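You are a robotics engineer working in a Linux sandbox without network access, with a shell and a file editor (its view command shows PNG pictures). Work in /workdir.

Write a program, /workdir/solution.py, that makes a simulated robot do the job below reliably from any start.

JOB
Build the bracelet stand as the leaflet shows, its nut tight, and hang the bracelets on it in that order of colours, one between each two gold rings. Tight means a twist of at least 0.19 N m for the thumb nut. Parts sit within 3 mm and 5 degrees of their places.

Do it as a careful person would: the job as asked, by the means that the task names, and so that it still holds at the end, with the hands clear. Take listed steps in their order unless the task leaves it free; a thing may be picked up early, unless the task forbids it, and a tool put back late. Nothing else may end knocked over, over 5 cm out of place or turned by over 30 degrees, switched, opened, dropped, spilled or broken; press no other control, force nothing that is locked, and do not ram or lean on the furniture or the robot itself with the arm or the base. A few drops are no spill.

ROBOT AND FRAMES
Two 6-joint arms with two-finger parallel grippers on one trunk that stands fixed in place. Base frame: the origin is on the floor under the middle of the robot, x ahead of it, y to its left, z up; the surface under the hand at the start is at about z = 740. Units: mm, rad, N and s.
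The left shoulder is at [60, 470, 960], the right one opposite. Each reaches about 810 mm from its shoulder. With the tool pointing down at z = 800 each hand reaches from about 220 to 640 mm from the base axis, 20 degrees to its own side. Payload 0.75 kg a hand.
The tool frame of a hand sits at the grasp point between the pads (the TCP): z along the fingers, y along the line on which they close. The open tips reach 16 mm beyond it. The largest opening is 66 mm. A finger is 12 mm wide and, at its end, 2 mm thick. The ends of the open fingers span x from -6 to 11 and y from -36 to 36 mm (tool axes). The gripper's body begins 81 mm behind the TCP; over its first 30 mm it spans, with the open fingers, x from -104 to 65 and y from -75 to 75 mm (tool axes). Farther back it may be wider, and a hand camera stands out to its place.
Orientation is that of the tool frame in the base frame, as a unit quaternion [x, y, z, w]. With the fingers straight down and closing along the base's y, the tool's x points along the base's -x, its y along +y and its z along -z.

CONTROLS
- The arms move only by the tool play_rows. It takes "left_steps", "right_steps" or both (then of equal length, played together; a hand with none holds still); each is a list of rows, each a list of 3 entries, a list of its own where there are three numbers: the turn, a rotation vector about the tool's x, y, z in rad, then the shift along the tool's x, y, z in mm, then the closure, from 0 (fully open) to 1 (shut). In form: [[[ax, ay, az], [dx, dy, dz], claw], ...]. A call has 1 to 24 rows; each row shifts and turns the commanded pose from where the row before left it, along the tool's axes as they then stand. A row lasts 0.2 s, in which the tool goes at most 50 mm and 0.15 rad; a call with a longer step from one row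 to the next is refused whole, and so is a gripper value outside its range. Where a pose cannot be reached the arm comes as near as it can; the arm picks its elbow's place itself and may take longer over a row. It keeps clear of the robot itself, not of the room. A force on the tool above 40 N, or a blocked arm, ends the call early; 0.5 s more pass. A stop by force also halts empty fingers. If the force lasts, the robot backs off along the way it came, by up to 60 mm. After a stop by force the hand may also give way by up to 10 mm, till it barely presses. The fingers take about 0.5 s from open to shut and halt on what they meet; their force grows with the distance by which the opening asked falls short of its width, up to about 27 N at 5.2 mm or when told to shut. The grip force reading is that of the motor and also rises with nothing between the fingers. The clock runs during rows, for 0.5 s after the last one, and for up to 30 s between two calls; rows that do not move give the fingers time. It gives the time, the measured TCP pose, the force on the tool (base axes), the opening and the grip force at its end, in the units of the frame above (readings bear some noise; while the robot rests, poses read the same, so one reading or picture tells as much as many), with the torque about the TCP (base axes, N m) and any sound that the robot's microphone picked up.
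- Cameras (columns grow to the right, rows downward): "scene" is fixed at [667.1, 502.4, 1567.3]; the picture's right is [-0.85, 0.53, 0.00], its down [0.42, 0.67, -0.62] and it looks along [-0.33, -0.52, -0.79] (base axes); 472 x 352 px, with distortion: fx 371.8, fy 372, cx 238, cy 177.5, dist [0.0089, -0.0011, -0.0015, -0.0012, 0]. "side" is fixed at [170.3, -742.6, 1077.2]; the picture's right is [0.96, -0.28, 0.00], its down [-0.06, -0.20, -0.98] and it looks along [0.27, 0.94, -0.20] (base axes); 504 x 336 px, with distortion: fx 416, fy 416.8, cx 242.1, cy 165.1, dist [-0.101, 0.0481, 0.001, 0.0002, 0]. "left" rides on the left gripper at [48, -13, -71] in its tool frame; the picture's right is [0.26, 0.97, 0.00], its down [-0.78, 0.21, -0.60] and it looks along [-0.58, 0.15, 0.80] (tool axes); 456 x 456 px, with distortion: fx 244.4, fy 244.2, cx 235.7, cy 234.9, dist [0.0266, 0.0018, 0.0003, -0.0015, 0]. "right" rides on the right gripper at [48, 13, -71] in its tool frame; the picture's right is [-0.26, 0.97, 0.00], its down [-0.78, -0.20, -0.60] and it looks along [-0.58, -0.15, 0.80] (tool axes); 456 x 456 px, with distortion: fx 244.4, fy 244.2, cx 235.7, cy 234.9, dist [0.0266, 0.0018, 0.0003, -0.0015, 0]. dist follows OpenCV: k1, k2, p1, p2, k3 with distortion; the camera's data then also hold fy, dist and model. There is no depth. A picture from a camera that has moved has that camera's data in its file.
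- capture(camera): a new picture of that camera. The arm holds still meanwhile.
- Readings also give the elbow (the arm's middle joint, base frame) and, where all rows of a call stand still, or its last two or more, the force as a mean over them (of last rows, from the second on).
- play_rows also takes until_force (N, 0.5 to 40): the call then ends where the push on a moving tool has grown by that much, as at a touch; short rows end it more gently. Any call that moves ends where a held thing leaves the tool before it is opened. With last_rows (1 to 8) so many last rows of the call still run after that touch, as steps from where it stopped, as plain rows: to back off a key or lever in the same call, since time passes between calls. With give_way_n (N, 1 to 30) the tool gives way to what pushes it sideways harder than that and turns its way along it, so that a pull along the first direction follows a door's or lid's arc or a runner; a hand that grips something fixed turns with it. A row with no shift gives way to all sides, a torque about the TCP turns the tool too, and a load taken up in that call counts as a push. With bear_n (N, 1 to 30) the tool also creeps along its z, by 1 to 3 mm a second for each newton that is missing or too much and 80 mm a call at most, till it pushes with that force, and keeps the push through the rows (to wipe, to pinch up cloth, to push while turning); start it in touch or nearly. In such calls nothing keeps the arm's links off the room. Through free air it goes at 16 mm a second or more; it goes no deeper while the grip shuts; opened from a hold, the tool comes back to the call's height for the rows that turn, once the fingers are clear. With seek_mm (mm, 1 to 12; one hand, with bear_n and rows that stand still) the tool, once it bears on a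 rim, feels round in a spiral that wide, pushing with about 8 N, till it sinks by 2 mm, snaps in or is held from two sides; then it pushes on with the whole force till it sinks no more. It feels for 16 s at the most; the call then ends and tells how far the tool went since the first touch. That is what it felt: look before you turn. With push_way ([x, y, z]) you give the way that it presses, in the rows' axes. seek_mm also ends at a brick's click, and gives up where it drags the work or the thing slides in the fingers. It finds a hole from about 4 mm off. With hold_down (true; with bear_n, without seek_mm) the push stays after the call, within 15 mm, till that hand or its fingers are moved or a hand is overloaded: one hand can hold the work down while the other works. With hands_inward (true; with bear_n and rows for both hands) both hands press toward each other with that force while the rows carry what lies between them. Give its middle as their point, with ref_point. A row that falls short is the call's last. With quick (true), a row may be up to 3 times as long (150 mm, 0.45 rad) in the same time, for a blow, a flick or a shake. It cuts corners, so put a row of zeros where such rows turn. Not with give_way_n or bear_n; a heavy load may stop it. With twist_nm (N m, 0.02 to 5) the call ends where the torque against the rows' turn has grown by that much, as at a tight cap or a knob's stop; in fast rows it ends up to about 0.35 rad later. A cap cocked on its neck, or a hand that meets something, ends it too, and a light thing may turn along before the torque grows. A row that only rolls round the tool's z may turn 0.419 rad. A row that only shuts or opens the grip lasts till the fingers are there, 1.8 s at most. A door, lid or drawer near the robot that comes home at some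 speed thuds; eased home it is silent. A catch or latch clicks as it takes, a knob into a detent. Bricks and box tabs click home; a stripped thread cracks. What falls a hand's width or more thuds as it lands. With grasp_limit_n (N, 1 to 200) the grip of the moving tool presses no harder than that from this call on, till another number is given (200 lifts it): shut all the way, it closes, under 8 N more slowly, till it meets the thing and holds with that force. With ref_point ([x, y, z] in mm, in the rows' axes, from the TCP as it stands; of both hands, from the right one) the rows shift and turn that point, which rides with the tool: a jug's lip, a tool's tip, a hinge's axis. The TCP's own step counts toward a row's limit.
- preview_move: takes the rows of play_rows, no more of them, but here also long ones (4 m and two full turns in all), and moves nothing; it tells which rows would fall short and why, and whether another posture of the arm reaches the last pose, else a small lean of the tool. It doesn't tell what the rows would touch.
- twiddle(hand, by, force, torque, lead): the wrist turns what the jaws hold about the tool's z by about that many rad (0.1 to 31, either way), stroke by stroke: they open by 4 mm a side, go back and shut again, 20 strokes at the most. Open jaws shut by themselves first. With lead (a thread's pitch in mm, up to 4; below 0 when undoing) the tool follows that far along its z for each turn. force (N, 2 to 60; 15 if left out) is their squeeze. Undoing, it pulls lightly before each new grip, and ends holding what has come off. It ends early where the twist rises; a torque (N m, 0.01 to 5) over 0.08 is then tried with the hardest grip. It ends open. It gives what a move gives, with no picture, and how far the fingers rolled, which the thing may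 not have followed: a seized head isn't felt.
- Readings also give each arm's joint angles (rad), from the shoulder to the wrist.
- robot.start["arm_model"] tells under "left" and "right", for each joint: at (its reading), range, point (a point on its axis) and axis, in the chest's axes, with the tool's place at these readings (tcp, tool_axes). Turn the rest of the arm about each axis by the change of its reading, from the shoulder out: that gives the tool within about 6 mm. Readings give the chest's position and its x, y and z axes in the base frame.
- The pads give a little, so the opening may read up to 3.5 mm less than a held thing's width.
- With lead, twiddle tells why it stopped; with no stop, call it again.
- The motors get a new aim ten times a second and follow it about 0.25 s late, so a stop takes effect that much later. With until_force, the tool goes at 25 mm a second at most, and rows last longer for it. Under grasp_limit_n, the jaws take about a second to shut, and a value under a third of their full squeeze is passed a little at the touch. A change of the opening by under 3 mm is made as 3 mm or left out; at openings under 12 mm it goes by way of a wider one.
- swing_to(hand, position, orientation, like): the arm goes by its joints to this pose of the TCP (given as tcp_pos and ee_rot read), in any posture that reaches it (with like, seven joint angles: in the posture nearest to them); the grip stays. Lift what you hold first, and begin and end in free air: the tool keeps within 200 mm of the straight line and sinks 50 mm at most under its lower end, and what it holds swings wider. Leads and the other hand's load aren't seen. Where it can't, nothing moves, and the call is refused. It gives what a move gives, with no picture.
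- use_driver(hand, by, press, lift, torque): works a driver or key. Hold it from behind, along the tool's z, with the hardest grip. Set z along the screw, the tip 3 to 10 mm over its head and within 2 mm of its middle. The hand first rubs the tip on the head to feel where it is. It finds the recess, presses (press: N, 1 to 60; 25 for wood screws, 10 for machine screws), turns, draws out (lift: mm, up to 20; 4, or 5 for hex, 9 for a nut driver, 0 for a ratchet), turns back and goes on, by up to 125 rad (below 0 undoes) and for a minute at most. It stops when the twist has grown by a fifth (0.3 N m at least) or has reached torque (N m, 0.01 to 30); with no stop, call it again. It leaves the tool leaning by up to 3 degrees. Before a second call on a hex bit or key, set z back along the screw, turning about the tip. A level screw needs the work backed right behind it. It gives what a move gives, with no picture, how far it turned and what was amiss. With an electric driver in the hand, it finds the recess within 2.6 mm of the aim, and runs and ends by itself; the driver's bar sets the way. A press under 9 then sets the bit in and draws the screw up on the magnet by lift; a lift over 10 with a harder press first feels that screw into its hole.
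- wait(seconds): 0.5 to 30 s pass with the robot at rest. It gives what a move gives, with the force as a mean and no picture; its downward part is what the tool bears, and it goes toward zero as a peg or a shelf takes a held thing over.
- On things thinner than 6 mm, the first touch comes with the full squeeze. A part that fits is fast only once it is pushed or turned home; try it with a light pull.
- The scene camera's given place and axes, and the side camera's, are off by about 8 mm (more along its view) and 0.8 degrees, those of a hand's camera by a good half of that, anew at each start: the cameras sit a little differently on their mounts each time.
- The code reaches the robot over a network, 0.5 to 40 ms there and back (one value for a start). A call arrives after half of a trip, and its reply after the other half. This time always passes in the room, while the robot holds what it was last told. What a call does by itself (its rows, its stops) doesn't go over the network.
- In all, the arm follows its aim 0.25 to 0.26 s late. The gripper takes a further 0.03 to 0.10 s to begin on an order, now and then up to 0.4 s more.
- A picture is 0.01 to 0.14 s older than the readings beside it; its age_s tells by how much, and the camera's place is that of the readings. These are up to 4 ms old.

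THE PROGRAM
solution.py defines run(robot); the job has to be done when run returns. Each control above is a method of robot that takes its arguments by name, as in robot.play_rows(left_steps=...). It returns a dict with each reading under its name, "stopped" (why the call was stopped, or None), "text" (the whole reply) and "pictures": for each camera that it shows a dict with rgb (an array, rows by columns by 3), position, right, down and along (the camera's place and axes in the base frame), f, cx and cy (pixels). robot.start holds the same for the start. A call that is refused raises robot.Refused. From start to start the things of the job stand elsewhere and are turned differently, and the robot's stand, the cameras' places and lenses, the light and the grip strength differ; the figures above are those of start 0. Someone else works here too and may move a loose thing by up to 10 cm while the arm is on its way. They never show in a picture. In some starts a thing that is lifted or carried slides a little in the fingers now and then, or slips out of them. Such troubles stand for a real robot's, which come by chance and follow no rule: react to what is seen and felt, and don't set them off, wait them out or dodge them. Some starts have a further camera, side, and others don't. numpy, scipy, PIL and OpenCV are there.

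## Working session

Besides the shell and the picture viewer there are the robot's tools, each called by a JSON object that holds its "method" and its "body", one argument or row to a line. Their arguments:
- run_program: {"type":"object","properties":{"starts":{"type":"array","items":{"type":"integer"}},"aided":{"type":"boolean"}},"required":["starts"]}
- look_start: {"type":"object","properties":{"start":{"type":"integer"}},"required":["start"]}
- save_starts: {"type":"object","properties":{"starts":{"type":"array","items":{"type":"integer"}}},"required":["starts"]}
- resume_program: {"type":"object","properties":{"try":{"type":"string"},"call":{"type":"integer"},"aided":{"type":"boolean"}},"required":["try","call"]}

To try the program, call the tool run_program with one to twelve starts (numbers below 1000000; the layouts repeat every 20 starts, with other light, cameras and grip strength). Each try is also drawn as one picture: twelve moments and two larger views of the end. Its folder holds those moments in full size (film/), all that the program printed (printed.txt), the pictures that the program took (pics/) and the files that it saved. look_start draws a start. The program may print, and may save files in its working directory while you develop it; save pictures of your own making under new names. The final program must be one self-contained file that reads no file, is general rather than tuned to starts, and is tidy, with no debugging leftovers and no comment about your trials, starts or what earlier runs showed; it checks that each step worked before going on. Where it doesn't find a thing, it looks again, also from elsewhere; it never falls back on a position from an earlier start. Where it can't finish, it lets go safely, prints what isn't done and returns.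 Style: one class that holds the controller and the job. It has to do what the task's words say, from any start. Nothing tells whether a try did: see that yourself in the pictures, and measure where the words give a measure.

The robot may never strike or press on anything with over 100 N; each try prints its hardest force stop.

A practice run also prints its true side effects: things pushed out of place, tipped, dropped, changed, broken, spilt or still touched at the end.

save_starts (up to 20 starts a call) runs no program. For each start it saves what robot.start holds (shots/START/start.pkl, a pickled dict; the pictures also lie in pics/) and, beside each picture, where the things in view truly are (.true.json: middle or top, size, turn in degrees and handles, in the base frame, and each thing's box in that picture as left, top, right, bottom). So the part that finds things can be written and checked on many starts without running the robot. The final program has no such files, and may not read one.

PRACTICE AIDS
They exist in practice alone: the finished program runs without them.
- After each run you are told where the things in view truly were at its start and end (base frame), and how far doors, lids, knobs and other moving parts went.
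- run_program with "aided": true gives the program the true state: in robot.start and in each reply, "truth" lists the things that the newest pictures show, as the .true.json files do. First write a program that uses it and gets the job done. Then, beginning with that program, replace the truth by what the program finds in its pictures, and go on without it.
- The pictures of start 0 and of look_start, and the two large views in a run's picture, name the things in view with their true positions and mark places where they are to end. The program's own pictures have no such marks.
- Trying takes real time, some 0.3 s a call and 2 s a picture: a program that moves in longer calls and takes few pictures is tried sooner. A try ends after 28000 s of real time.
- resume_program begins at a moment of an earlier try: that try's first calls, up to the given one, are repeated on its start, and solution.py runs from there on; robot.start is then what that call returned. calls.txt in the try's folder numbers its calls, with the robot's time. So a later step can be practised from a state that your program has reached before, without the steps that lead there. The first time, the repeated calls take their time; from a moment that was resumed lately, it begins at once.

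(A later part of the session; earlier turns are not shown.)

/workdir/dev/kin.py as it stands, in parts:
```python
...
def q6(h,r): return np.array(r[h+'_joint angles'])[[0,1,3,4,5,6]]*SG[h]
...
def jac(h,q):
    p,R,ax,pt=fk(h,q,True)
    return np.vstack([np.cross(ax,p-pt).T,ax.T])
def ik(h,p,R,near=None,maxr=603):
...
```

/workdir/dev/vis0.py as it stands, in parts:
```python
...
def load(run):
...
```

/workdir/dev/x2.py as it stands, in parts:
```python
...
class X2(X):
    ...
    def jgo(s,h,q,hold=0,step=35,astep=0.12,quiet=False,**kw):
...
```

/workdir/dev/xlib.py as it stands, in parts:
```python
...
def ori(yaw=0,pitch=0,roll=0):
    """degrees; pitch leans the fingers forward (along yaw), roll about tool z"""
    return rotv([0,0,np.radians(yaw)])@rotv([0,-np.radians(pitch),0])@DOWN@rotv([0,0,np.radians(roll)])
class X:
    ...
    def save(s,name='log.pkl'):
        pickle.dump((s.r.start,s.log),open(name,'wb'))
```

View /workdir/v/a.png

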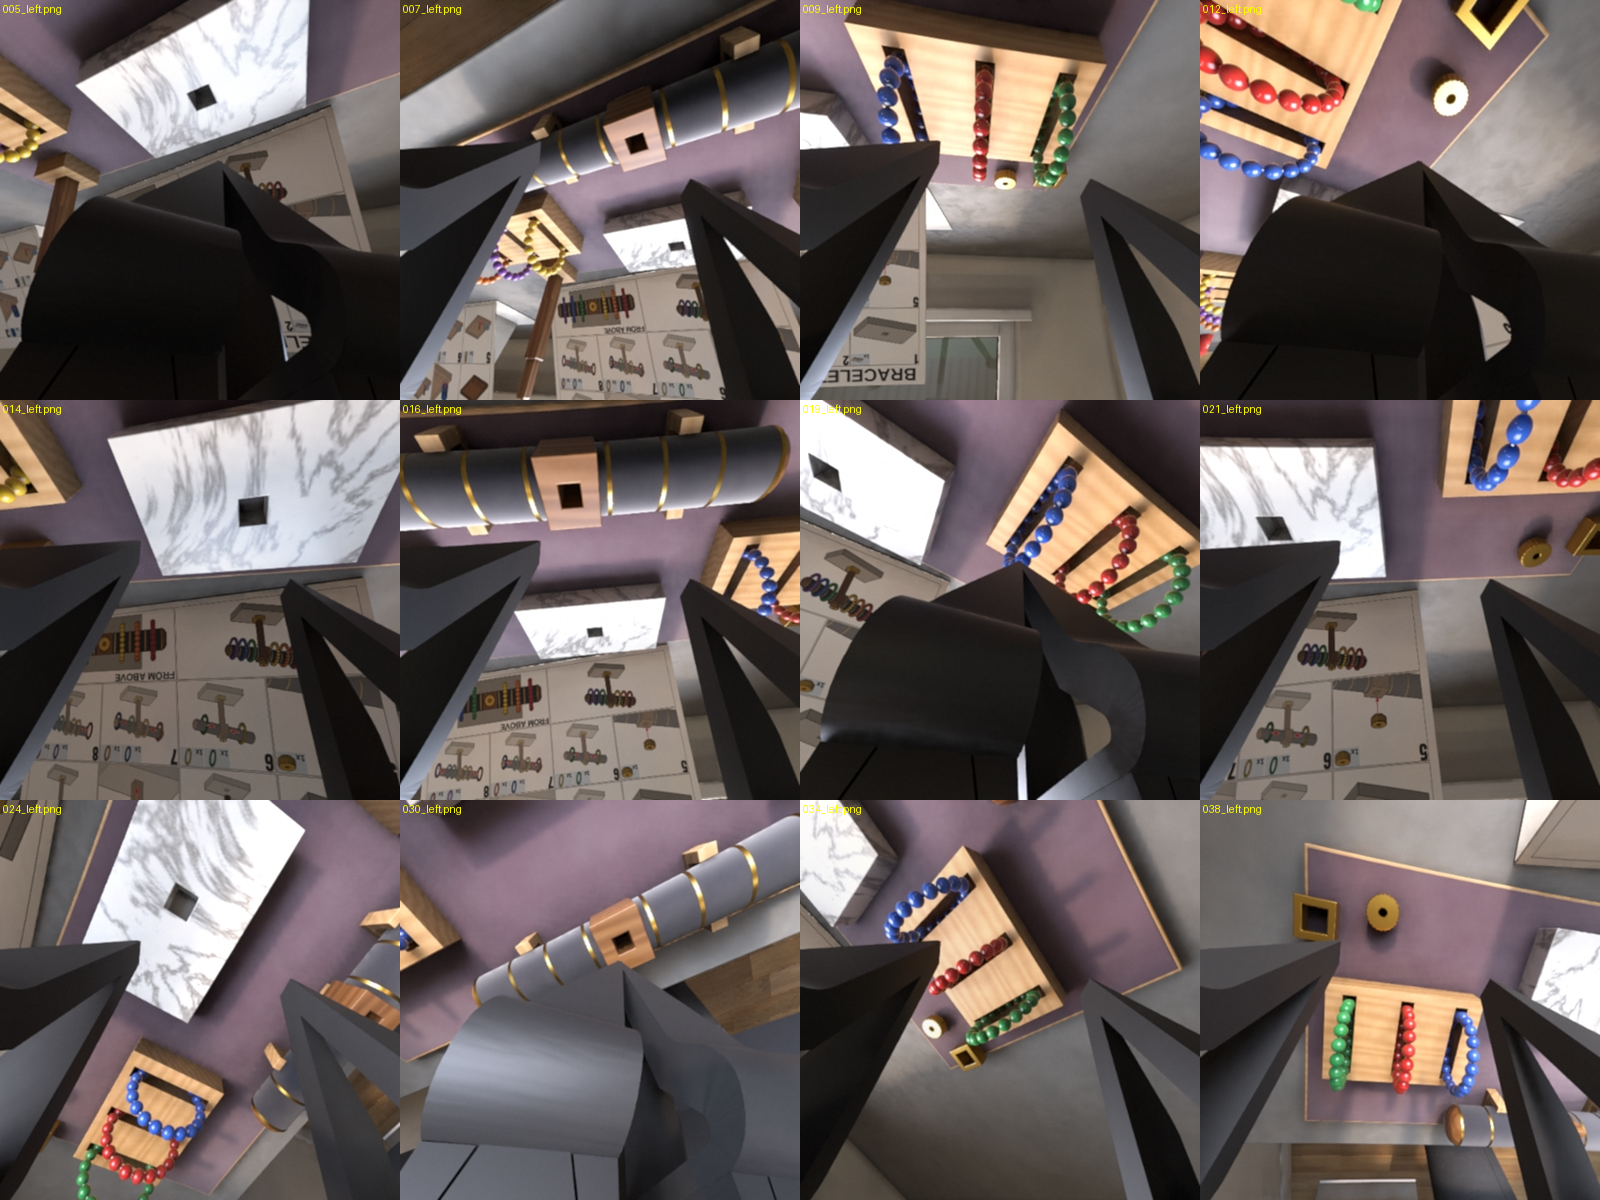

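```bash
cd /workdir/dev; cat > t8.py <<'E'
from vis0 import *
np.set_printoptions(linewidth=220,suppress=True)
st,log=pickle.load(open('/workdir/runs/008_start3/log.pkl','rb'))
L=[r for t,r in log if t=='jgo']
for k,r in enumerate(L[2:54]):
    h=r['hand']; q=q6(h,r); qc=r['qc']
    print(k,h[0],'step',np.round((qc-r['q_from'])*1000).astype(int),'err',np.round((q-qc)*1000).astype(int), 'q4',round(qc[4],2),'t',r['clock'])
print(L[5]['text'])
E
python3 t8.py
```

```text
0 l step [-252  827 -270   34 -927  354] err [ 2 -3  1 -6 11  3] q4 0.62 t 7.0
1 l step [  4  16   5 -26  18   9] err [-2 -9 -4  0 -2 -1] q4 0.63 t 8.9
2 l step [  3  -9  -1  27  -7 -24] err [-1  1 -3 -8  3  9] q4 0.63 t 10.0
3 l step [ -9 -17   5   0 -17  -1] err [ 2 18 -8  2 11 -2] q4 0.61 t 11.1
4 l step [  2   4  10  19 -48 -22] err [ 0 13 -8 -2  3 -1] q4 0.56 t 12.4
5 l step [ -2  -3 -16 -16  97  16] err [ 3 16  6 -5  1  2] q4 0.66 t 14.3
6 l step [ 27  21   7 -15 -75  26] err [ 2 -5 -2 -4 10  3] q4 0.58 t 15.4
7 l step [-23 -37 -20   9  14  -5] err [  4  23   0 -11  10  12] q4 0.6 t 16.6
8 l step [ -1  14  19  19  25 -14] err [  5   9 -15  -1   7   1] q4 0.62 t 17.7
9 l step [  8   0   4 -39  12  16] err [ -3   9 -11   0   3   3] q4 0.63 t 19.0
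10 l step [-13  11  -9   2 -40   4] err [ 2 -2 -2  0  8  0] q4 0.59 t 20.7
11 l step [ -2   4   7 -13  27  21] err [ 3 -6 -5  0 -1 -5] q4 0.62 t 22.4
12 l step [ -4  10  -8  51 -12 -54] err [ 3 -7  2 -5  4  0] q4 0.61 t 23.5
13 l step [  8 -24   8 -14 -26   6] err [-5 17 -7  0 11 -1] q4 0.58 t 25.4
14 l step [  9  -4 -12   5  42  41] err [-4 21  2 -3  6 -7] q4 0.63 t 26.9
15 l step [ -5  11  -4  12 -54 -20] err [ 1 10  3 -5  7  4] q4 0.57 t 28.0
16 l step [-20   9  -6  -4  43  16] err [ 2  1  4  1 -3 -1] q4 0.61 t 29.9
17 l step [ 32   1  -3 -48  38 -16] err [-2  0 -2 -7  3  6] q4 0.65 t 32.0
18 l step [-13 -11  26  31 -35 -12] err [  6  12  -9 -15   5  10] q4 0.62 t 33.4
19 l step [  4 -17  -3  30 -31 -35] err [-1 23 -2 -5  9  5] q4 0.59 t 35.5
20 l step [ 25   1 -29 -19  14  39] err [-2 22  6  0  5  0] q4 0.6 t 37.6
21 l step [-35  31  13  -6  13  -7] err [ 3 -9 -2  6 -2 -7] q4 0.61 t 40.7
22 l step [ -7 -11 -11 -27  33  16] err [ 3  2  4 -4  3 -2] q4 0.65 t 41.8
23 l step [ 11  10  11  17 -21   7] err [ 1 -6 -7 -1  7  0] q4 0.62 t 43.6
24 l step [ 11 -22 -10 -13 -16  27] err [-1 16  3 -9 10  5] q4 0.61 t 44.7
25 l step [-24  15 -16  18  26 -37] err [  5   1   8 -12  -4  15] q4 0.63 t 45.8
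26 l step [ 240 -283  384   -4  287 -450] err [-3 17 -5 -8 -8  6] q4 0.92 t 48.1
27 l step [  3  14  10  39   4 -12] err [  1   1  -4 -19  -3   9] q4 0.93 t 49.9
28 l step [ -4 -15  -8 -40  -1 -22] err [  3  15   4 -10   0   7] q4 0.92 t 51.0
29 l step [ -5 -22   8  27   6  37] err [  4  17  -4 -13  -4   4] q4 0.93 t 52.1
30 l step [ -4  81   4 -49 -25  -1] err [ 4 -7 -5 -7 -2  4] q4 0.91 t 55.4
31 l step [ 13 -67   5  42 -39  -1] err [ -5  16  -6 -11   2  -1] q4 0.87 t 58.5
32 l step [-21  31 -16  -8  33  36] err [ 5 -8  8 -8 -6  0] q4 0.9 t 60.4
33 l step [  7 -15 -13 -11  -4   1] err [-2  7  5 -8  3  6] q4 0.9 t 61.5
34 l step [  1 -13  18 -12  21 -49] err [-3 20 -9 -7 -1  4] q4 0.92 t 63.2
35 l step [ -2  -3 -11   6   6   5] err [ -1  16   2 -13  -4  -1] q4 0.92 t 64.3
36 l step [ 23   2   1  -7 -12 -19] err [-3 14  1 -9 -2 10] q4 0.91 t 65.4
37 l step [-23  -8   7  21   3 -15] err [  3  15  -4 -17  -5   9] q4 0.91 t 66.5
38 l step [ 19  20 -27   7  -6  18] err [ -1  -5   6 -14  -1   1] q4 0.91 t 68.5
39 l step [-7 -1 -3 21  2 -8] err [  6  -4   9 -16  -3   5] q4 0.91 t 69.6
40 l step [ 10 -11  29 -43  11  36] err [ -3   7 -10 -13  -2   2] q4 0.92 t 71.5
41 l step [  1  -2 -18   8  10  -9] err [ -2   9   3 -10   0   1] q4 0.93 t 73.0
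42 l step [-18  22 -13 -22  -8 -23] err [ 1 -7  4 -6  3  5] q4 0.92 t 74.1
43 l step [ 10   6  13   8   6 -22] err [ -2  -6  -9 -14  -1  11] q4 0.93 t 75.8
44 l step [ 38 -32   3  30  -7  14] err [ -5  15  -8 -12   5   2] q4 0.92 t 78.3
45 l step [-27   5   7  -8 -17  44] err [ 1 10 -6 -5  1 -3] q4 0.9 t 80.2
46 l step [ -8  -4 -17 -14   1  11] err [  4  15   7 -10   0   1] q4 0.9 t 81.3
47 l step [  7  16  25 -11  31  16] err [  1  -2  -9 -14   0   6] q4 0.93 t 82.5
48 l step [-13 -15  -6   6 -27 -33] err [  3  13  -3 -12   2  10] q4 0.91 t 83.6
49 l step [21 12  7 29  8 26] err [  0   1  -6 -16  -4   5] q4 0.92 t 84.7
50 l step [-25 -16 -10 -21 -22 -29] err [ 4 14  2 -4  1  4] q4 0.89 t 87.0
51 l step [ 24  15  -4 -16  20  -4] err [ -1   2   6 -12  -2   6] q4 0.91 t 88.7
clock: 11.1
left_tcp_pos: [438.7, 62.0, 894.8]
left_ee_rot: [0.324, 0.912, -0.087, 0.238]
left_force: [4.2, -4.1, -1.6]
left_mean force: [3.46, -3.7, -0.75]
left_moment: [0.08, 0.04, 0.02]
left_gripper_width: 66.0
left_finger_force: 0.0
left_joint angles: [0.85, 0.475, 0.0, 1.545, -0.134, 0.621, 0.257]
left_elbow: [185.0, 326.9, 1200.0]
right_tcp_pos: [298.2, -327.0, 1099.7]
right_ee_rot: [0.002, 0.997, 0.001, 0.084]
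right_force: [3.5, 2.4, 2.6]
right_mean force: [3.54, 2.42, 2.88]
right_moment: [-0.04, 0.13, -0.01]
right_gripper_width: 66.0
right_finger_force: 0.0
right_joint angles: [0.607, -0.354, 0.0, 1.81, -0.093, 1.548, 0.606]
right_elbow: [20.0, -498.1, 1262.0]
left joints allow a turn about the tool's z of: [3.316, -2.793]
chest position: [0.1, 0.1, 959.9]
chest axes: [[1.0, 0.0, 0.0], [0.0, 1.0, 0.0], [0.0, 0.0, 1.0]]
```

```bash
cd /workdir/dev; cat > t8.py <<'E'
from vis0 import *
from scipy.optimize import least_squares
np.set_printoptions(linewidth=220,suppress=True)
for run in ('008_start3','008_start6'):
  st,log=pickle.load(open(f'/workdir/runs/{run}/log.pkl','rb'))
  L=[r for t,r in log if t=='jgo'][2:]
  for b in range(8):
    S=L[b*26:(b+1)*26]; h=S[0]['hand']
    Q=np.array([q6(h,r) for r in S]); C=np.array([r['qc'] for r in S])
    # use only steps in which the joint surely slid
    dq=np.diff(Q,axis=0); E=(Q-C)[1:]; sg=np.sign(dq)*(abs(dq)>.004)
    res=np.full(E.shape,np.nan); par=[]
    for j in range(6):
        m=sg[:,j]!=0; A=np.c_[np.ones(m.sum()),-sg[m,j]]; x=np.linalg.lstsq(A,E[m,j],rcond=None)[0]; res[m,j]=E[m,j]-A@x; par.append(x*1000)
    J=jac(h,C[0]); m=~np.isnan(res).any(1)
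    X=np.nan_to_num(res)@J.T
    print(run,h,'off',np.round(np.array(par)[:,0]),'band',np.round(np.array(par)[:,1],1),'rms',np.round(np.nanstd(res,0)*1000,1),'n',m.sum(),'cart',np.round(X[m].std(0)*[1,1,1,1000,1000,1000],1))
    if b in (0,2) and run=='008_start3':
        for k in range(25):
            d=J@(C[k+1]-C[k]); print('   ',np.round(res[k]*1000),np.round(X[k]*[1,1,1,1000,1000,1000],1),'step',np.round(d*[1,1,1,1000,1000,1000]), round(S[k+1]['clock']-S[k]['clock'],1))
E
python3 t8.py
```

```text
008_start3 left off [ 1.  8. -2. -4.  5.  2.] band [ 2.1 15.4  5.4  1.2  2.8  1.5] rms [1.6 0.6 3.9 4.2 3.5 5.2] n 0 cart [nan nan nan nan nan nan]
    [nan -1. nan  3. -4. -2.] [ 0.7 -0.4  0.8 -2.6 -4.7 -0.4] step [ -4.   4. -13.  18.  40.  10.] 1.9
    [nan nan nan -3. nan  5.] [-0.3 -0.2 -0.   0.1  0.4 -3. ] step [  5.   1.   6.  -6. -21.  11.] 1.1
    [-1. nan nan  7.  3. -5.] [-0.   0.6 -0.2  4.4 -1.1  1.1] step [ -2.  -6.   9. -23. -18. -10.] 1.1
    [nan nan -1.  3. -5. -5.] [ 0.9 -0.6  0.8 -4.1 -4.2  2.3] step [  5.  -2.  -1. -24. -26.   7.] 1.3
    [nan nan nan -2. -1.  1.] [-0.1 -0.2  0.  -1.1  0.7 -0.4] step [-8.  8. -2. 58. 52.  3.] 1.9
    [ 3. nan nan -2.  2.  2.] [ 0.8  1.3 -0.2  1.5  1.7  2.2] step [ 15.   1.  -7. -37. -26.   2.] 1.1
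    [ 1.  0. -3. nan  8. 11.] [ 0.2  0.8  0.1  8.4 -0.6 -7.8] step [ -5. -12.  27. -29. -34. -21.] 1.2
    [nan nan -7.  4.  5. -2.] [ 1.3 -0.6  2.3  0.  -3.3  1.1] step [ -5.  10. -17.  51.  29.   6.] 1.1
    [nan nan -4.  3.  1.  3.] [ 0.9 -0.6  1.3  0.2 -4.7 -3.3] step [-2.  3. -3. -5. 32. 13.] 1.3
    [-1. nan nan nan  0. nan] [-0.5 -0.3 -0.   0.2  0.2 -1. ] step [  0. -12.   1. -27. -26. -22.] 1.7
    [nan nan  2.  3. -3. -5.] [ 0.2  0.2 -0.4 -1.1 -1.   2.9] step [ -6.   4.  -8.  29.  26. -11.] 1.7
    [-0.  1. nan  1. -4. -3.] [ 0.4 -0.5  0.  -3.4 -1.4  1.9] step [  5.  -1.  -1.   2. -23.  20.] 1.1
    [nan nan nan  3.  4. -2.] [-0.1  0.8 -0.3  4.2  0.7  0.7] step [  4.  -1.  13. -38. -19.   6.] 1.9
    [-3. nan nan nan  4. -7.] [-1.6 -0.4 -0.4  0.7  5.1  4.1] step [  3.   7.   2.  40.  -1. -24.] 1.5
    [nan nan nan  0. -1.  0.] [ 0.1 -0.1  0.1 -0.4 -0.8 -0.3] step [  5.  -9.   1. -38. -30.   1.] 1.1
    [-2. nan  0. nan -5. -1.] [-0.3 -1.2  0.3 -3.7 -2.1 -1.2] step [-12.  -3.  -7.  39.  25. -27.] 1.9
    [-1. nan -5. -5.  1.  2.] [ 0.  -1.9  1.8 -5.  -0.7 -1.4] step [ 6. 13. -4. -7. 59. 70.] 2.1
    [  2.  nan  -1. -10.  -3.   7.] [ 0.7 -0.5  0.6 -6.9  2.   0.7] step [ -4.  -2.   1.  -3. -29. -20.] 1.4
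    [nan -0.  6.  0.  2.  2.] [-1.2  1.5 -2.   5.8  3.8 -1.2] step [  9.  -2.  14. -34. -41.  18.] 2.1
    [-1. nan  2.  2.  3. -1.] [-1.   0.7 -1.1  5.1  1.8 -1.3] step [ 13.   4.   9.  -7. -10.   1.] 2.1
    [ -1.  nan   6.  nan  -4. -11.] [-1.   0.5 -1.7 -2.8  5.   8.4] step [-20.  -7. -23.  37.  43. -25.] 3.1
    [-0. nan  1. -1.  1. -3.] [-0.4  0.  -0.3 -0.6  2.3  2.5] step [-6. -3.  6. -1. 20. -5.] 1.1
    [ 2. nan nan  4. -0. -0.] [ 1.2  1.   0.1  2.  -2.9  0.6] step [  6.   5.  -7.  12. -13.  -5.] 1.8
    [ 0. nan nan -6.  2.  5.] [-0.6  0.  -0.3 -0.1  3.7 -0.9] step [  8.  -2.  17. -34. -30.  -9.] 1.1
    [ 1. nan  5. -6. -6. 11.] [-0.4  0.2 -1.3 -0.8  0.2 -6.2] step [-8. -7. -5. 16. 15.  4.] 1.1
008_start3 left off [  1.   4.  -1. -12.  -0.   4.] band [ 2.4 11.5  6.   2.5  1.2  1.9] rms [1.7 0.7 1.8 2.9 2.1 3.2] n 2 cart [0.3 0.1 0.4 0.1 0.7 2.6]
008_start3 left off [  0.   8.  -5. -20.   4.  19.] band [ 1.3 13.9  5.7 -5.9  3.  -6.5] rms [ 1.9  1.8  3.2  9.   3.4 10.3] n 2 cart [0.2 0.2 0.4 6.  3.  3.4]
    [  3.  nan  nan   8.  -3. -11.] [ 1.5  0.8  0.5 -5.1 -0.5  3.2] step [ -4.  -3.  11.   5. -18.  -5.] 1.1
    [ -0.  nan  nan   7.  nan -16.] [ 0.2 -0.1  0.4 -7.4  1.7  5.3] step [ 6.  8.  1. 10. -7.  1.] 1.7
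    [-5. nan -0.  1.  4. -2.] [-1.6 -1.3  0.   1.1 -0.4 -0.8] step [-13. -25.  -7. -39.  17. -44.] 1.1
    [ 0. nan nan -7. -4.  6.] [-0.5 -0.6 -0.2 -1.4  2.5 -3.4] step [17. 24. -2. 21.  6. 76.] 2.9
    [ 0. -0.  1.  3.  0. -5.] [-0.   0.4 -0.3 -1.   0.8  2. ] step [-16. -12. -14.  39.  -2. -71.] 2.8
    [-1. nan  5.  4. -6. -9.] [-1.8 -0.5 -1.9 -2.8  4.8 -3. ] step [ 11.  10.  15. -33.  -8.  29.] 1.1
    [ nan  -2.  nan -13.   3.   9.] [-0.3  0.5  0.5 -0.8  3.6  3.4] step [ -3.   3. -23.  28.  42.  26.] 1.1
    [ 0. nan -0. -2.  1.  1.] [ 0.   0.1  0.  -0.6  0.9  1.3] step [-13. -13.  18. -44.  -8. -43.] 2.7
    [ 0.  1. -4. nan  4.  6.] [ 1.1  0.1  0.8  4.9 -4.8  0.2] step [ 21.  21.   6.  29. -32.  68.] 1.1
    [  2.  nan  -2. -14.  -2.  10.] [ 0.4  0.   0.3 -3.4  4.3  1.4] step [ -9. -15.  -0. -10.  -5. -40.] 2.1
    [-1. nan nan  4. -0. 10.] [-0.2 -0.4  0.2  9.3 -7.  -9. ] step [  6.   6. -12. -23.  40.  31.] 1.1
    [ nan  nan  nan  11.  nan -17.] [ 0.4 -0.1  0.6 -6.5 -0.1  4.6] step [ -5.  -1.  13. -14.  -6. -14.] 1.1
    [  1.  -1.  nan -13.  -1.   1.] [-0.3  0.2  0.  -8.2  8.2  6.3] step [ 13.  11.  12.  46. -58.  -6.] 1.1
    [-1.  3. -2.  3.  3.  9.] [ 0.3 -0.1 -1.2 11.1 -5.1 -4.7] step [-22. -32. -18. -17.  35. -62.] 4.0
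    [  4.  nan  -3. -10.  -2.  22.] [ 1.7  0.7  0.8  6.4 -3.6 -5.5] step [13. 26.  5.  4.  1. 61.] 1.1
    [ nan  nan  nan   7.  -4. -10.] [-0.1 -0.8  0.5 -5.8 -0.2 -0.9] step [  1.  -7.  -3.   9. -12. -22.] 1.1
    [nan -1.  2. nan -6. -4.] [-0.7 -0.7 -0.  -5.4  2.9 -2.4] step [  1.   2. -13.  27.   5.   9.] 1.1
    [nan nan  6. 10. -2.  2.] [-0.8  0.7 -1.8  9.8 -3.5 -7.6] step [ -1.  -4.  18. -76.  21.  24.] 1.1
    [ nan  nan   3.  12.  nan -17.] [ 0.   0.4 -0.4 -3.3  0.2  3.6] step [ -1.   9. -27.  72.   9. -15.] 2.9
    [-1. nan  0. -5. nan  8.] [-0.7 -0.3 -0.4  3.4  0.1 -3.3] step [  8.   1.  12. -37.  -5.  24.] 1.9
    [ 0. nan -6. nan  6. -2.] [ 1.5 -0.2  2.3 -2.9 -3.6  5.8] step [-14.   1.  -6.  71. -15. -28.] 2.1
    [-2. nan  0. nan  4. 16.] [-0.5  0.1 -0.3 14.1 -6.8 -7.5] step [ 13.  -3.   9. -60.   2.  21.] 1.1
    [  0.  nan  nan  10.   1. -11.] [ 0.6  0.2  0.5 -2.  -2.4  2.5] step [-12.  -7.   0. -30.  27.   4.] 2.0
    [ 0. nan nan nan  0.  8.] [ 0.   0.  -0.   5.7 -3.3 -4.6] step [  5.   1.   3.  25. -30. -30.] 1.1
    [ nan  nan  nan -15.   4.  -5.] [-0.3  0.8 -0.9 -9.2 11.4 12.8] step [  1.   2.  -9.  60. -27. -26.] 1.7
008_start3 left off [  9.  -4.   5. -10.  -4.   6.] band [1.9 6.7 6.7 1.4 3.3 2.8] rms [2.3 2.1 3.  1.8 2.7 3. ] n 7 cart [0.9 0.6 1.  1.4 2.4 1.2]
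008_start3 right off [-0. 10. -2. -2.  5.  1.] band [ 0.9 14.3  6.6  4.4  1.9  0.1] rms [1.8 2.  2.9 5.8 3.7 6.9] n 5 cart [0.4 0.6 0.5 2.1 2.6 2.3]
008_start3 right off [-0.  4.  0.  2.  0. -0.] band [ 1.7 11.3  6.2  1.2  3.2  2.6] rms [1.3 1.6 2.6 2.2 2.9 3.7] n 4 cart [0.5 0.3 0.6 0.3 1.5 2.1]
008_start3 right off [-0. 13. -2.  1.  0. -4.] band [ 1.4 14.1  4.6  3.7  2.3  1.9] rms [1.8 2.3 5.1 2.8 2.6 4.1] n 3 cart [0.3 0.8 0.4 4.8 0.3 1. ]
008_start3 right off [-6. -2.  4.  7. -3. -9.] band [1.  7.3 7.7 3.2 2.2 1.6] rms [3.  2.3 2.8 3.1 2.7 3. ] n 4 cart [0.3 0.2 0.8 3.2 1.4 2.1]
008_start6 left off [ 0.  8. -1. -3.  4.  1.] band [ 3.  14.3  3.8  1.2  2.6  1.2] rms [1.  1.1 4.8 4.4 4.6 4.6] n 0 cart [nan nan nan nan nan nan]
008_start6 left off [ 1.  5.  1. -9.  0.  4.] band [ 2.8 10.7  3.5  2.5  1.7  2.1] rms [1.6 2.2 2.7 2.7 3.3 3.7] n 3 cart [0.3 0.4 0.2 1.7 0.5 1. ]
008_start6 left off [  0.   9.  -4. -21.   4.  19.] band [ 1.7 13.4  6.8  0.1  3.3 -2.1] rms [1.8 2.4 2.7 7.5 2.4 7.7] n 4 cart [1.  0.5 1.2 1.8 1.7 3.3]
008_start6 left off [  7.  -1.   2. -10.  -0.   5.] band [2.8 7.1 5.6 2.7 2.7 2.7] rms [2.6 1.6 2.3 2.4 2.1 3.7] n 8 cart [0.6 0.7 0.6 1.8 3.  3.3]
008_start6 right off [ 0.  9. -2.  1.  5.  2.] band [ 1.5 13.9  7.2  2.4  3.1 -1.3] rms [2.4 1.2 2.4 5.3 3.9 5.7] n 3 cart [1.  0.4 0.3 0.9 3.6 1.3]
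008_start6 right off [-0.  5.  0.  5. -0. -2.] band [ 2.2 11.3  5.7  1.2  2.5  1. ] rms [1.1 2.3 2.7 3.1 2.2 3.3] n 4 cart [0.2 0.5 0.5 2.  1.7 1.5]
008_start6 right off [ 0. 12. -5.  3. -0. -3.] band [ 2.2 15.3  5.6  2.3  2.4  1.9] rms [1.3 2.5 5.  3.1 2.1 3.4] n 5 cart [0.4 0.2 1.2 1.4 1.7 2.4]
008_start6 right off [-8. -2.  4.  9. -4. -7.] band [2.  7.2 7.9 2.3 2.7 2.2] rms [2.6 1.9 2.1 2.6 2.1 3.1] n 1 cart [0. 0. 0. 0. 0. 0.]
numpy/_core/_methods.py:222: RuntimeWarning: Degrees of freedom <= 0 for slice
  ret = _var(a, axis=axis, dtype=dtype, out=out, ddof=ddof,
numpy/_core/_methods.py:180: RuntimeWarning: invalid value encountered in divide
  arrmean = um.true_divide(arrmean, div, out=arrmean,
numpy/_core/_methods.py:211: RuntimeWarning: invalid value encountered in divide
  ret = um.true_divide(
```

```bash
cd /workdir/dev; cat > t8.py <<'E'
from vis0 import *
np.set_printoptions(linewidth=220,suppress=True)
E=[]
for run in ('008_start3','008_start6'):
  st,log=pickle.load(open(f'/workdir/runs/{run}/log.pkl','rb'))
  L=[r for t,r in log if t=='jgo'][2:]
  E.append(np.array([q6(r['hand'],r)-r['qc'] for r in L])*1000)
for b in range(8):
    a,c=E[0][b*26:(b+1)*26],E[1][b*26:(b+1)*26]
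    print(b,'std',np.round(a.std(0),1),'diff std',np.round((a-c).std(0),1),'mean diff',np.round((a-c).mean(0),1))
for k in range(52,78): print(np.round(E[0][k]),np.round(E[1][k]),np.round((L[k]['qc']-L[k]['q_from'])*1000), round(L[k]['clock']-L[k-1]['clock'],1))
E
python3 t8.py; sed -n 1,12p /workdir/runs/008_start3/calls.txt | cut -c1-400
```

```text
0 std [ 2.8 10.6  5.6  4.7  4.5  5.2] diff std [2.3 1.2 3.6 6.  5.8 6.3] mean diff [ 0.3 -0.9 -1.8 -0.3  0.9  0.7]
1 std [3.  9.1 5.9 3.9 3.  3.7] diff std [2.3 3.6 4.  4.  3.4 4.2] mean diff [-0.1 -0.3 -2.3 -1.8 -1.7  0.5]
2 std [ 2.4 12.2  6.2 11.2  4.3 11.9] diff std [ 1.8  3.6  4.1 12.6  3.6 13.7] mean diff [ 0.3  0.6 -2.2 -0.4  0.4 -0.6]
3 std [3.1 7.  7.2 2.5 4.2 4.4] diff std [3.4 2.6 4.3 2.6 3.4 4.4] mean diff [ 1.7 -2.5  2.8  0.4 -3.2 -0.3]
4 std [ 2.6 12.8  6.8  7.4  4.1  6.7] diff std [2.8 3.2 3.4 7.2 5.6 8.4] mean diff [-1.3  0.4 -0.1 -2.3  1.  -0.2]
5 std [ 2.3 11.   7.   2.5  4.1  4.2] diff std [2.2 2.1 3.6 4.  3.1 5. ] mean diff [-0.4 -0.2  0.2 -3.3  1.3  1.5]
6 std [ 2.6 11.9  6.7  4.6  3.1  4.4] diff std [1.9 3.6 6.  3.8 3.2 4.8] mean diff [-0.7  0.7  1.5 -1.2  0.6 -0.4]
7 std [3.1 7.2 7.3 4.5 3.7 4.2] diff std [3.5 3.1 3.2 3.5 3.5 4.2] mean diff [ 1.5  0.2 -0.4 -2.2  1.  -0.4]
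[  3.  -1.  -2. -21.   6.  18.] [ -0. -11.  11. -17.   1.  10.] [-289.  268. -249. 1081. -586. -693.] 2.8
[  5.  17.   3. -18.  -2.  15.] [  3.   7.   7. -30.  -0.  29.] [-13. -18.  -3. -10.  19.  23.] 1.1
[-1. 23. -8. -7.  3. -3.] [ -3.  16.  -6. -26.   3.  27.] [18. -8. 12. 10. -9.  9.] 1.7
[ -3.  -6.   0. -13.  11.  11.] [  1.  -8.   7. -24.   6.  25.] [-33.  32. -26.  12. -36. -42.] 1.1
[ -1.  -3.  -4. -32.  -3.  32.] [ -1.  -1.  -0. -25.  -3.  25.] [ 35.  -4.   5. -23.  44.  10.] 2.9
[  2.  -6.  -9. -11.   7.   7.] [  4.  -2. -13. -26.   9.  24.] [-28.  15.  18.  29. -24.  17.] 2.7
[-2. 21. -5. -9.  1.  4.] [ -2.  25. -10.  -9.   6.   4.] [ 27. -27.   4.   3.  -8. -18.] 1.1
[  2.  -8.  -6. -39.   4.  35.] [  2.  -2. -11. -26.   1.  23.] [ -6.  34.   1. -44.  24.  16.] 1.2
[  2.  26. -11. -16.   8.  14.] [ 1. 24. -6. -8.  6.  5.] [-21. -35.   9.  -3. -33.  -5.] 2.7
[ -1.  23.  -3. -43.   5.  32.] [  3.  23.   4. -20.   0.  15.] [ 32.  -3. -12.  29.  54. -10.] 1.1
[  3.  14.  -2. -28.   5.  23.] [  1.  14.   1. -23.  12.  16.] [-23.  10. -10.  20. -19. -15.] 2.1
[ -2.  -4.  -1. -21.   7.  23.] [ -4.  -5.   2. -17.   9.  21.] [ 19.  19.  -0. -28. -15. -19.] 1.1
[  2.  27. -14. -15.  12.   8.] [ -0.  27. -11. -22.  10.  12.] [ -5. -33.  13. -22.  -7.  24.] 1.1
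[ -0.  21.  -9. -27.   0.  26.] [ -1.  22.  -7. -24.   0.  24.] [ 21. -15.  -3.  46.  19.  33.] 1.1
[  1.  -2.  -1. -23.  10.  22.] [  1.  -4.   1. -16.   8.  13.] [-51.  47. -26. -25. -31.  -3.] 4.0
[  3.  24. -14. -36.  -1.  35.] [  1.  25. -12. -24.   1.  23.] [ 38. -30.  31.   9.  21. -20.] 1.1
[ 4.  4.  5. -6.  3.  2.] [  4.   5.   0. -28.  10.  25.] [ -3.  21. -19.  18.  -9.   5.] 1.1
[  4.  -7.   2. -24.  -5.  22.] [  3.  -7.   0. -28.  -1.  22.] [ -2.  23.  -2.  15.  16. -10.] 1.1
[  2.  22.   6. -16.   5.  14.] [  1.  21.   6. -14.   7.  16.] [  2. -29.  -9. -57. -15. -10.] 1.1
[-4. -5. -8. -1.  4. -4.] [ -2.  -5.  -8. -31.   4.  28.] [ 6. 27. 30. 30.  3. 15.] 2.9
[ -2.   5.   1. -30.   3.  33.] [ -3.   5.   1. -34.   5.  35.] [ 12.  -9. -17.  -6.  -1. -17.] 2.0
[  2.  19. -17. -30.   7.  23.] [  2.  19. -14. -18.   4.  14.] [-28. -14.  32.   0.  37.  51.] 2.1
[ -3.   9.   1. -32.  11.  28.] [ -3.   9.   4. -20.   7.  15.] [ 22.  10. -34.   4. -27. -40.] 1.1
[  2.  20. -12.  -4.   8.   1.] [ 4. 20. -7. -9.  3. 14.] [-22. -11.  13. -23.  -1. -26.] 1.9
[ -1.  20.  -9. -36.   7.  34.] [ -1.  20.  -4. -27.   2.  23.] [ 10.   0.  -2.  29. -13.  26.] 1.1
[  0.   3. -11. -28.   5.  21.] [-2.  3. -6. -9.  1.  4.] [-1. 17.  2. 39. 11. 25.] 1.7
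1 1.7 s play_rows
2 3.9 s play_rows
3 7.0 s play_rows
4 8.9 s play_rows
5 10.0 s play_rows
6 11.1 s play_rows
7 12.4 s play_rows
8 14.3 s play_rows
9 15.4 s play_rows
10 16.6 s play_rows
11 17.7 s play_rows
12 19.0 s play_rows
```

```bash
cd /workdir; cat > dev/e4.py <<'E'
def run(robot):
    x=X2(robot); rng=np.random.default_rng(1); h='left'
    x.jgo('right',ik('right',[300,-330,1100],ori(0,10),x.qc['right']),quiet=True)
    q0=ik(h,[480,40,940],ori(-30,55),x.qc[h])
    x.jgo(h,q0,hold=2)
    print('repeat same approach')
    d=np.array([.02,.04,.03,.03,.03,.03])
    for i in range(8):
        x.jgo(h,q0-d,quiet=True); x.jgo(h,q0,hold=2)
    print('from random then same approach')
    for i in range(8):
        x.jgo(h,q0-d+rng.normal(size=6)*.01,quiet=True); x.jgo(h,q0,hold=2)
    print('still calls')
    for i in range(5):
        x.jgo(h,q0,hold=2)
    print('sweep')
    for i in range(30):
        x.jgo(h,q0+d*.05*(i+1),hold=2)
    x.save()
E
cat dev/kin.py dev/xlib.py dev/x2.py dev/e4.py > solution.py
```

```text
(no output)
```

{"method": "run_program", "body": {
  "starts": [3],
  "aided": true
}}

```text
start 3: the program ran to its end; ended at 79 s after 69 calls; force stops 0; side effects: none; picture: runs/009_start3/film.png
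truly, at the start (base frame, mm): square post middle [538.0, -175.0, 846.0], turned -90.0 degrees; square sleeve middle [521.0, 312.0, 760.0], turned 178.0 degrees; velvet bar middle [330.0, 35.0, 780.0], turned -90.0 degrees; bead bracelet middle [427.0, 230.0, 792.0], turned -172.0 degrees; bead bracelet middle [427.0, -210.0, 792.0], turned -172.0 degrees; bead bracelet middle [427.0, -110.0, 792.0], turned -172.0 degrees; bead bracelet middle [427.0, 280.0, 792.0], turned -172.0 degrees; bead bracelet middle [427.0, 180.0, 792.0], turned -172.0 degrees; bead bracelet middle [427.0, -160.0, 792.0], turned -172.0 degrees; thumb nut middle [535.0, 260.0, 760.0], turned 90.0 degrees; bracelet board middle [435.0, 35.0, 761.0], turned -90.0 degrees; marble foot middle [495.0, 35.0, 765.0], turned -90.0 degrees; bracelet stand leaflet middle [712.0, -48.0, 873.0], turned -84.0 degrees
truly, at the end (base frame, mm): square post middle [538.0, -175.0, 846.0], turned -90.0 degrees; square sleeve middle [521.0, 312.0, 760.0], turned 178.0 degrees; velvet bar middle [330.0, 35.0, 780.0], turned -90.0 degrees; bead bracelet middle [427.0, 230.0, 792.0], turned -172.0 degrees; bead bracelet middle [427.0, -210.0, 792.0], turned -172.0 degrees; bead bracelet middle [427.0, -110.0, 792.0], turned -172.0 degrees; bead bracelet middle [427.0, 280.0, 792.0], turned -172.0 degrees; bead bracelet middle [427.0, 180.0, 792.0], turned -172.0 degrees; bead bracelet middle [427.0, -160.0, 792.0], turned -172.0 degrees; thumb nut middle [535.0, 260.0, 760.0], turned 90.0 degrees; marble foot middle [495.0, 35.0, 765.0], turned -90.0 degrees; bracelet board middle [435.0, 35.0, 761.0], turned -90.0 degrees; bracelet stand leaflet middle [712.0, -48.0, 873.0], turned -84.0 degrees
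 46. 929.] dq [  1.  -4. -11. -26.  -1.  25.] err [ 0.3 -1.9  5.8] F [-0.6, 1.1, 1.9] t 52.8
left [482.  47. 928.] dq [-0. -4. -9. -9.  1. 11.] err [ 0.8 -1.4  6.6] F [-0.1, 0.6, 2.1] t 53.9
left [482.  48. 926.] dq [-1. -5. -8.  2. -0. -2.] err [ 0.9 -2.4  7.3] F [-0.3, 0.0, 1.9] t 55.0
left [483.  49. 924.] dq [ -0.  -7.  -7. -10.  -2.   8.] err [-0.3 -2.1  6.4] F [-1.3, 0.7, 1.7] t 56.1
left [483.  50. 922.] dq [-0. -5. -6.  5. -3. -2.] err [ 0.6 -2.3  6.3] F [0.1, 0.1, 1.4] t 57.2
left [483.  51. 921.] dq [ -1.  -4.  -8. -20.   2.  14.] err [ 0.  -1.7  4.7] F [-2.0, 1.8, 1.7] t 58.3
left [484.  53. 919.] dq [-2. -6. -7. -7.  1. -0.] err [-0.2 -2.4  6.1] F [0.4, -0.7, 1.6] t 59.4
left [484.  54. 917.] dq [-3. -6. -8.  5. -1. -7.] err [-0.1 -3.4  6.9] F [1.2, -0.8, 1.7] t 60.5
left [484.  55. 915.] dq [ -0.  -6.  -3. -14.  -2.  11.] err [-0.2 -1.2  5.2] F [-1.1, 0.9, 1.2] t 61.6
left [484.  56. 914.] dq [ -1.  -8.  -5. -17.  -4.  13.] err [-0.6 -2.3  6. ] F [-1.3, 1.3, 0.2] t 62.8
left [485.  57. 912.] dq [ -0.  -5.  -6. -11.   3.   8.] err [ 0.3 -1.1  5.6] F [-0.4, 1.3, 2.0] t 63.9
left [485.  58. 910.] dq [-1. -7. -8. -8.  1.  5.] err [ 0.  -2.1  6.8] F [0.0, -0.9, 2.5] t 65.0
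left [485.  59. 909.] dq [-2. -9. -6.  3. -0. -9.] err [-0.  -2.2  7.5] F [-0.6, -1.6, 2.5] t 66.1
left [485.  60. 907.] dq [ -2.  -6.  -8. -16.   0.  16.] err [-0.6 -2.3  6. ] F [-0.6, 2.4, 1.1] t 67.2
left [486.  61. 905.] dq [-3. -6. -5. -0. -1. -3.] err [-0.7 -3.1  6.5] F [0.7, -0.4, 1.8] t 68.3
left [486.  62. 903.] dq [-0. -6. -4. -9. -1.  2.] err [-0.4 -1.1  4.3] F [-1.8, 1.6, 2.0] t 69.4
left [486.  63. 902.] dq [-1. -7. -5. -5.  1. -2.] err [-0.4 -1.7  5.6] F [-1.2, 2.2, 1.2] t 70.5
left [486.  65. 900.] dq [-2. -5. -7. -2.  1. -4.] err [-0.3 -2.5  6. ] F [-0.4, 0.4, 2.6] t 71.6
left [487.  66. 898.] dq [ -3.  -5.  -4.  13.  -0. -18.] err [-0.5 -3.2  6.7] F [0.3, -0.9, 1.5] t 72.7
left [487.  67. 897.] dq [-2. -6. -6. -5.  0.  1.] err [ 0.3 -2.   5.8] F [-0.7, 1.4, 0.9] t 73.9
left [487.  68. 895.] dq [ -3.  -8.  -6.   8.  -1. -14.] err [ 0.1 -2.6  7.2] F [0.6, -0.3, 1.9] t 75.0
left [487.  69. 893.] dq [-3. -4. -8. -8.  0.  0.] err [-0.4 -2.8  5.6] F [-0.6, 0.0, 1.4] t 76.1
left [487.  70. 892.] dq [-2. -6. -5. -2. -1. -3.] err [-0.1 -2.6  6.5] F [-0.9, 0.9, 1.3] t 77.2
left [488.  71. 890.] dq [ -1.  -7.  -5. -23.   3.  18.] err [-0.6 -1.8  5.2] F [-0.8, 2.3, 1.6] t 78.3
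left [488.  72. 888.] dq [-2. -5. -6. -5.  2.  1.] err [ 0.3 -2.7  6.1] F [-0.3, -0.2, 1.9] t 79.4
```

```bash
cd /workdir; head -30 runs/009_start3/printed.txt
```

```text
left [480.  40. 940.] dq [-5. -4. -9.  7.  6. -8.] err [-0.3 -2.9  6.9] F [-0.9, -2.3, 2.0] t 5.3
repeat same approach
left [480.  40. 940.] dq [-4. -8. -5. -1.  3.  1.] err [-1.1 -2.1  7.4] F [0.1, -1.0, 1.6] t 7.5
left [480.  40. 940.] dq [-2. -8. -2.  7.  3. -9.] err [-0.  -0.8  6.4] F [-0.4, 0.1, 1.9] t 9.7
left [480.  40. 940.] dq [ -4.  -4. -12. -17.   5.  11.] err [-0.3 -2.9  7.1] F [-0.1, 0.0, 0.8] t 11.9
left [480.  40. 940.] dq [ -0. -10.  -9. -15.   3.  17.] err [ 0.8 -0.8  8. ] F [-0.4, 0.1, 2.3] t 14.2
left [480.  40. 940.] dq [ -2.  -8.  -7. -17.   3.  10.] err [-0.3 -1.2  7.2] F [-0.8, 0.5, 0.7] t 16.4
left [480.  40. 940.] dq [-0. -6. -5.  2. -1. -4.] err [ 0.9 -1.   6.5] F [0.0, 0.0, 1.8] t 18.6
left [480.  40. 940.] dq [ -2.  -4.  -7.  11.  -4. -13.] err [ 0.3 -2.7  6.6] F [0.1, 0.9, 1.6] t 20.8
left [480.  40. 940.] dq [ -0.  -3. -10.  -3.  -2.   3.] err [ 0.8 -2.6  5.8] F [1.2, 0.2, 1.0] t 23.0
from random then same approach
left [480.  40. 940.] dq [ -0.  -3. -12. -10.  -1.   3.] err [ 0.8 -2.6  6.3] F [0.9, 1.1, 1.4] t 24.9
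left [480.  40. 940.] dq [-0. -8. -7. -7. -2.  8.] err [ 0.6 -1.3  7.2] F [0.0, 0.7, 1.3] t 27.1
left [480.  40. 940.] dq [ -4.  -8.  -0.  21.  -4. -25.] err [-1.6 -2.4  6. ] F [-0.6, -1.0, 2.3] t 29.3
left [480.  40. 940.] dq [  2.  -6. -10. -21.  -2.  22.] err [ 1.3 -1.1  7.1] F [0.0, -0.9, 1.4] t 31.5
left [480.  40. 940.] dq [  2. -11.  -0.  -0.  -4.  -4.] err [-0.3 -0.4  7.7] F [0.9, -0.5, 1.7] t 33.8
left [480.  40. 940.] dq [ -0. -10.  -2.  20.  -2. -20.] err [ 0.  -1.   6.9] F [1.3, 0.3, 2.5] t 36.0
left [480.  40. 940.] dq [-4. -3. -7. -7. -2.  6.] err [-1.  -3.2  5.3] F [-1.1, 0.8, 0.7] t 38.3
left [480.  40. 940.] dq [  3.  -3. -21. -31.  -4.  34.] err [ 2.6 -3.7  8.9] F [0.1, -0.4, 1.6] t 40.5
still calls
left [480.  40. 940.] dq [  3.  -3. -17. -26.  -4.  29.] err [ 2.5 -3.1  7.9] F [1.2, -1.0, 1.9] t 41.6
left [480.  40. 940.] dq [  3.  -3. -17. -26.  -4.  29.] err [ 2.5 -3.1  7.9] F [0.9, 0.5, 1.9] t 42.7
left [480.  40. 940.] dq [  3.  -3. -17. -26.  -4.  29.] err [ 2.5 -3.1  7.9] F [0.1, -0.1, 2.3] t 43.9
left [480.  40. 940.] dq [  3.  -3. -17. -26.  -4.  29.] err [ 2.5 -3.1  7.9] F [-0.3, 0.3, 1.2] t 45.0
left [480.  40. 940.] dq [  3.  -3. -17. -26.  -4.  29.] err [ 2.5 -3.1  7.9] F [0.7, -0.7, 1.9] t 46.1
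sweep
left [480.  41. 938.] dq [  2.  -1. -16.   4.   4.  -5.] err [ 3.4 -1.3  7.3] F [-0.1, -0.9, 1.6] t 47.2
left [481.  42. 936.] dq [  1.  -3. -13. -18.  -0.  22.] err [ 1.3 -2.6  6.9] F [0.2, -0.4, 0.9] t 48.3
left [481.  43. 935.] dq [ -0.  -3. -15. -12.   1.   8.] err [ 1.7 -2.8  8.2] F [0.4, 0.1, 1.5] t 49.4
left [481.  44. 933.] dq [ -1.  -4. -13. -20.   4.  19.] err [ 0.6 -2.4  6.8] F [-1.1, 1.7, 1.8] t 50.5
```

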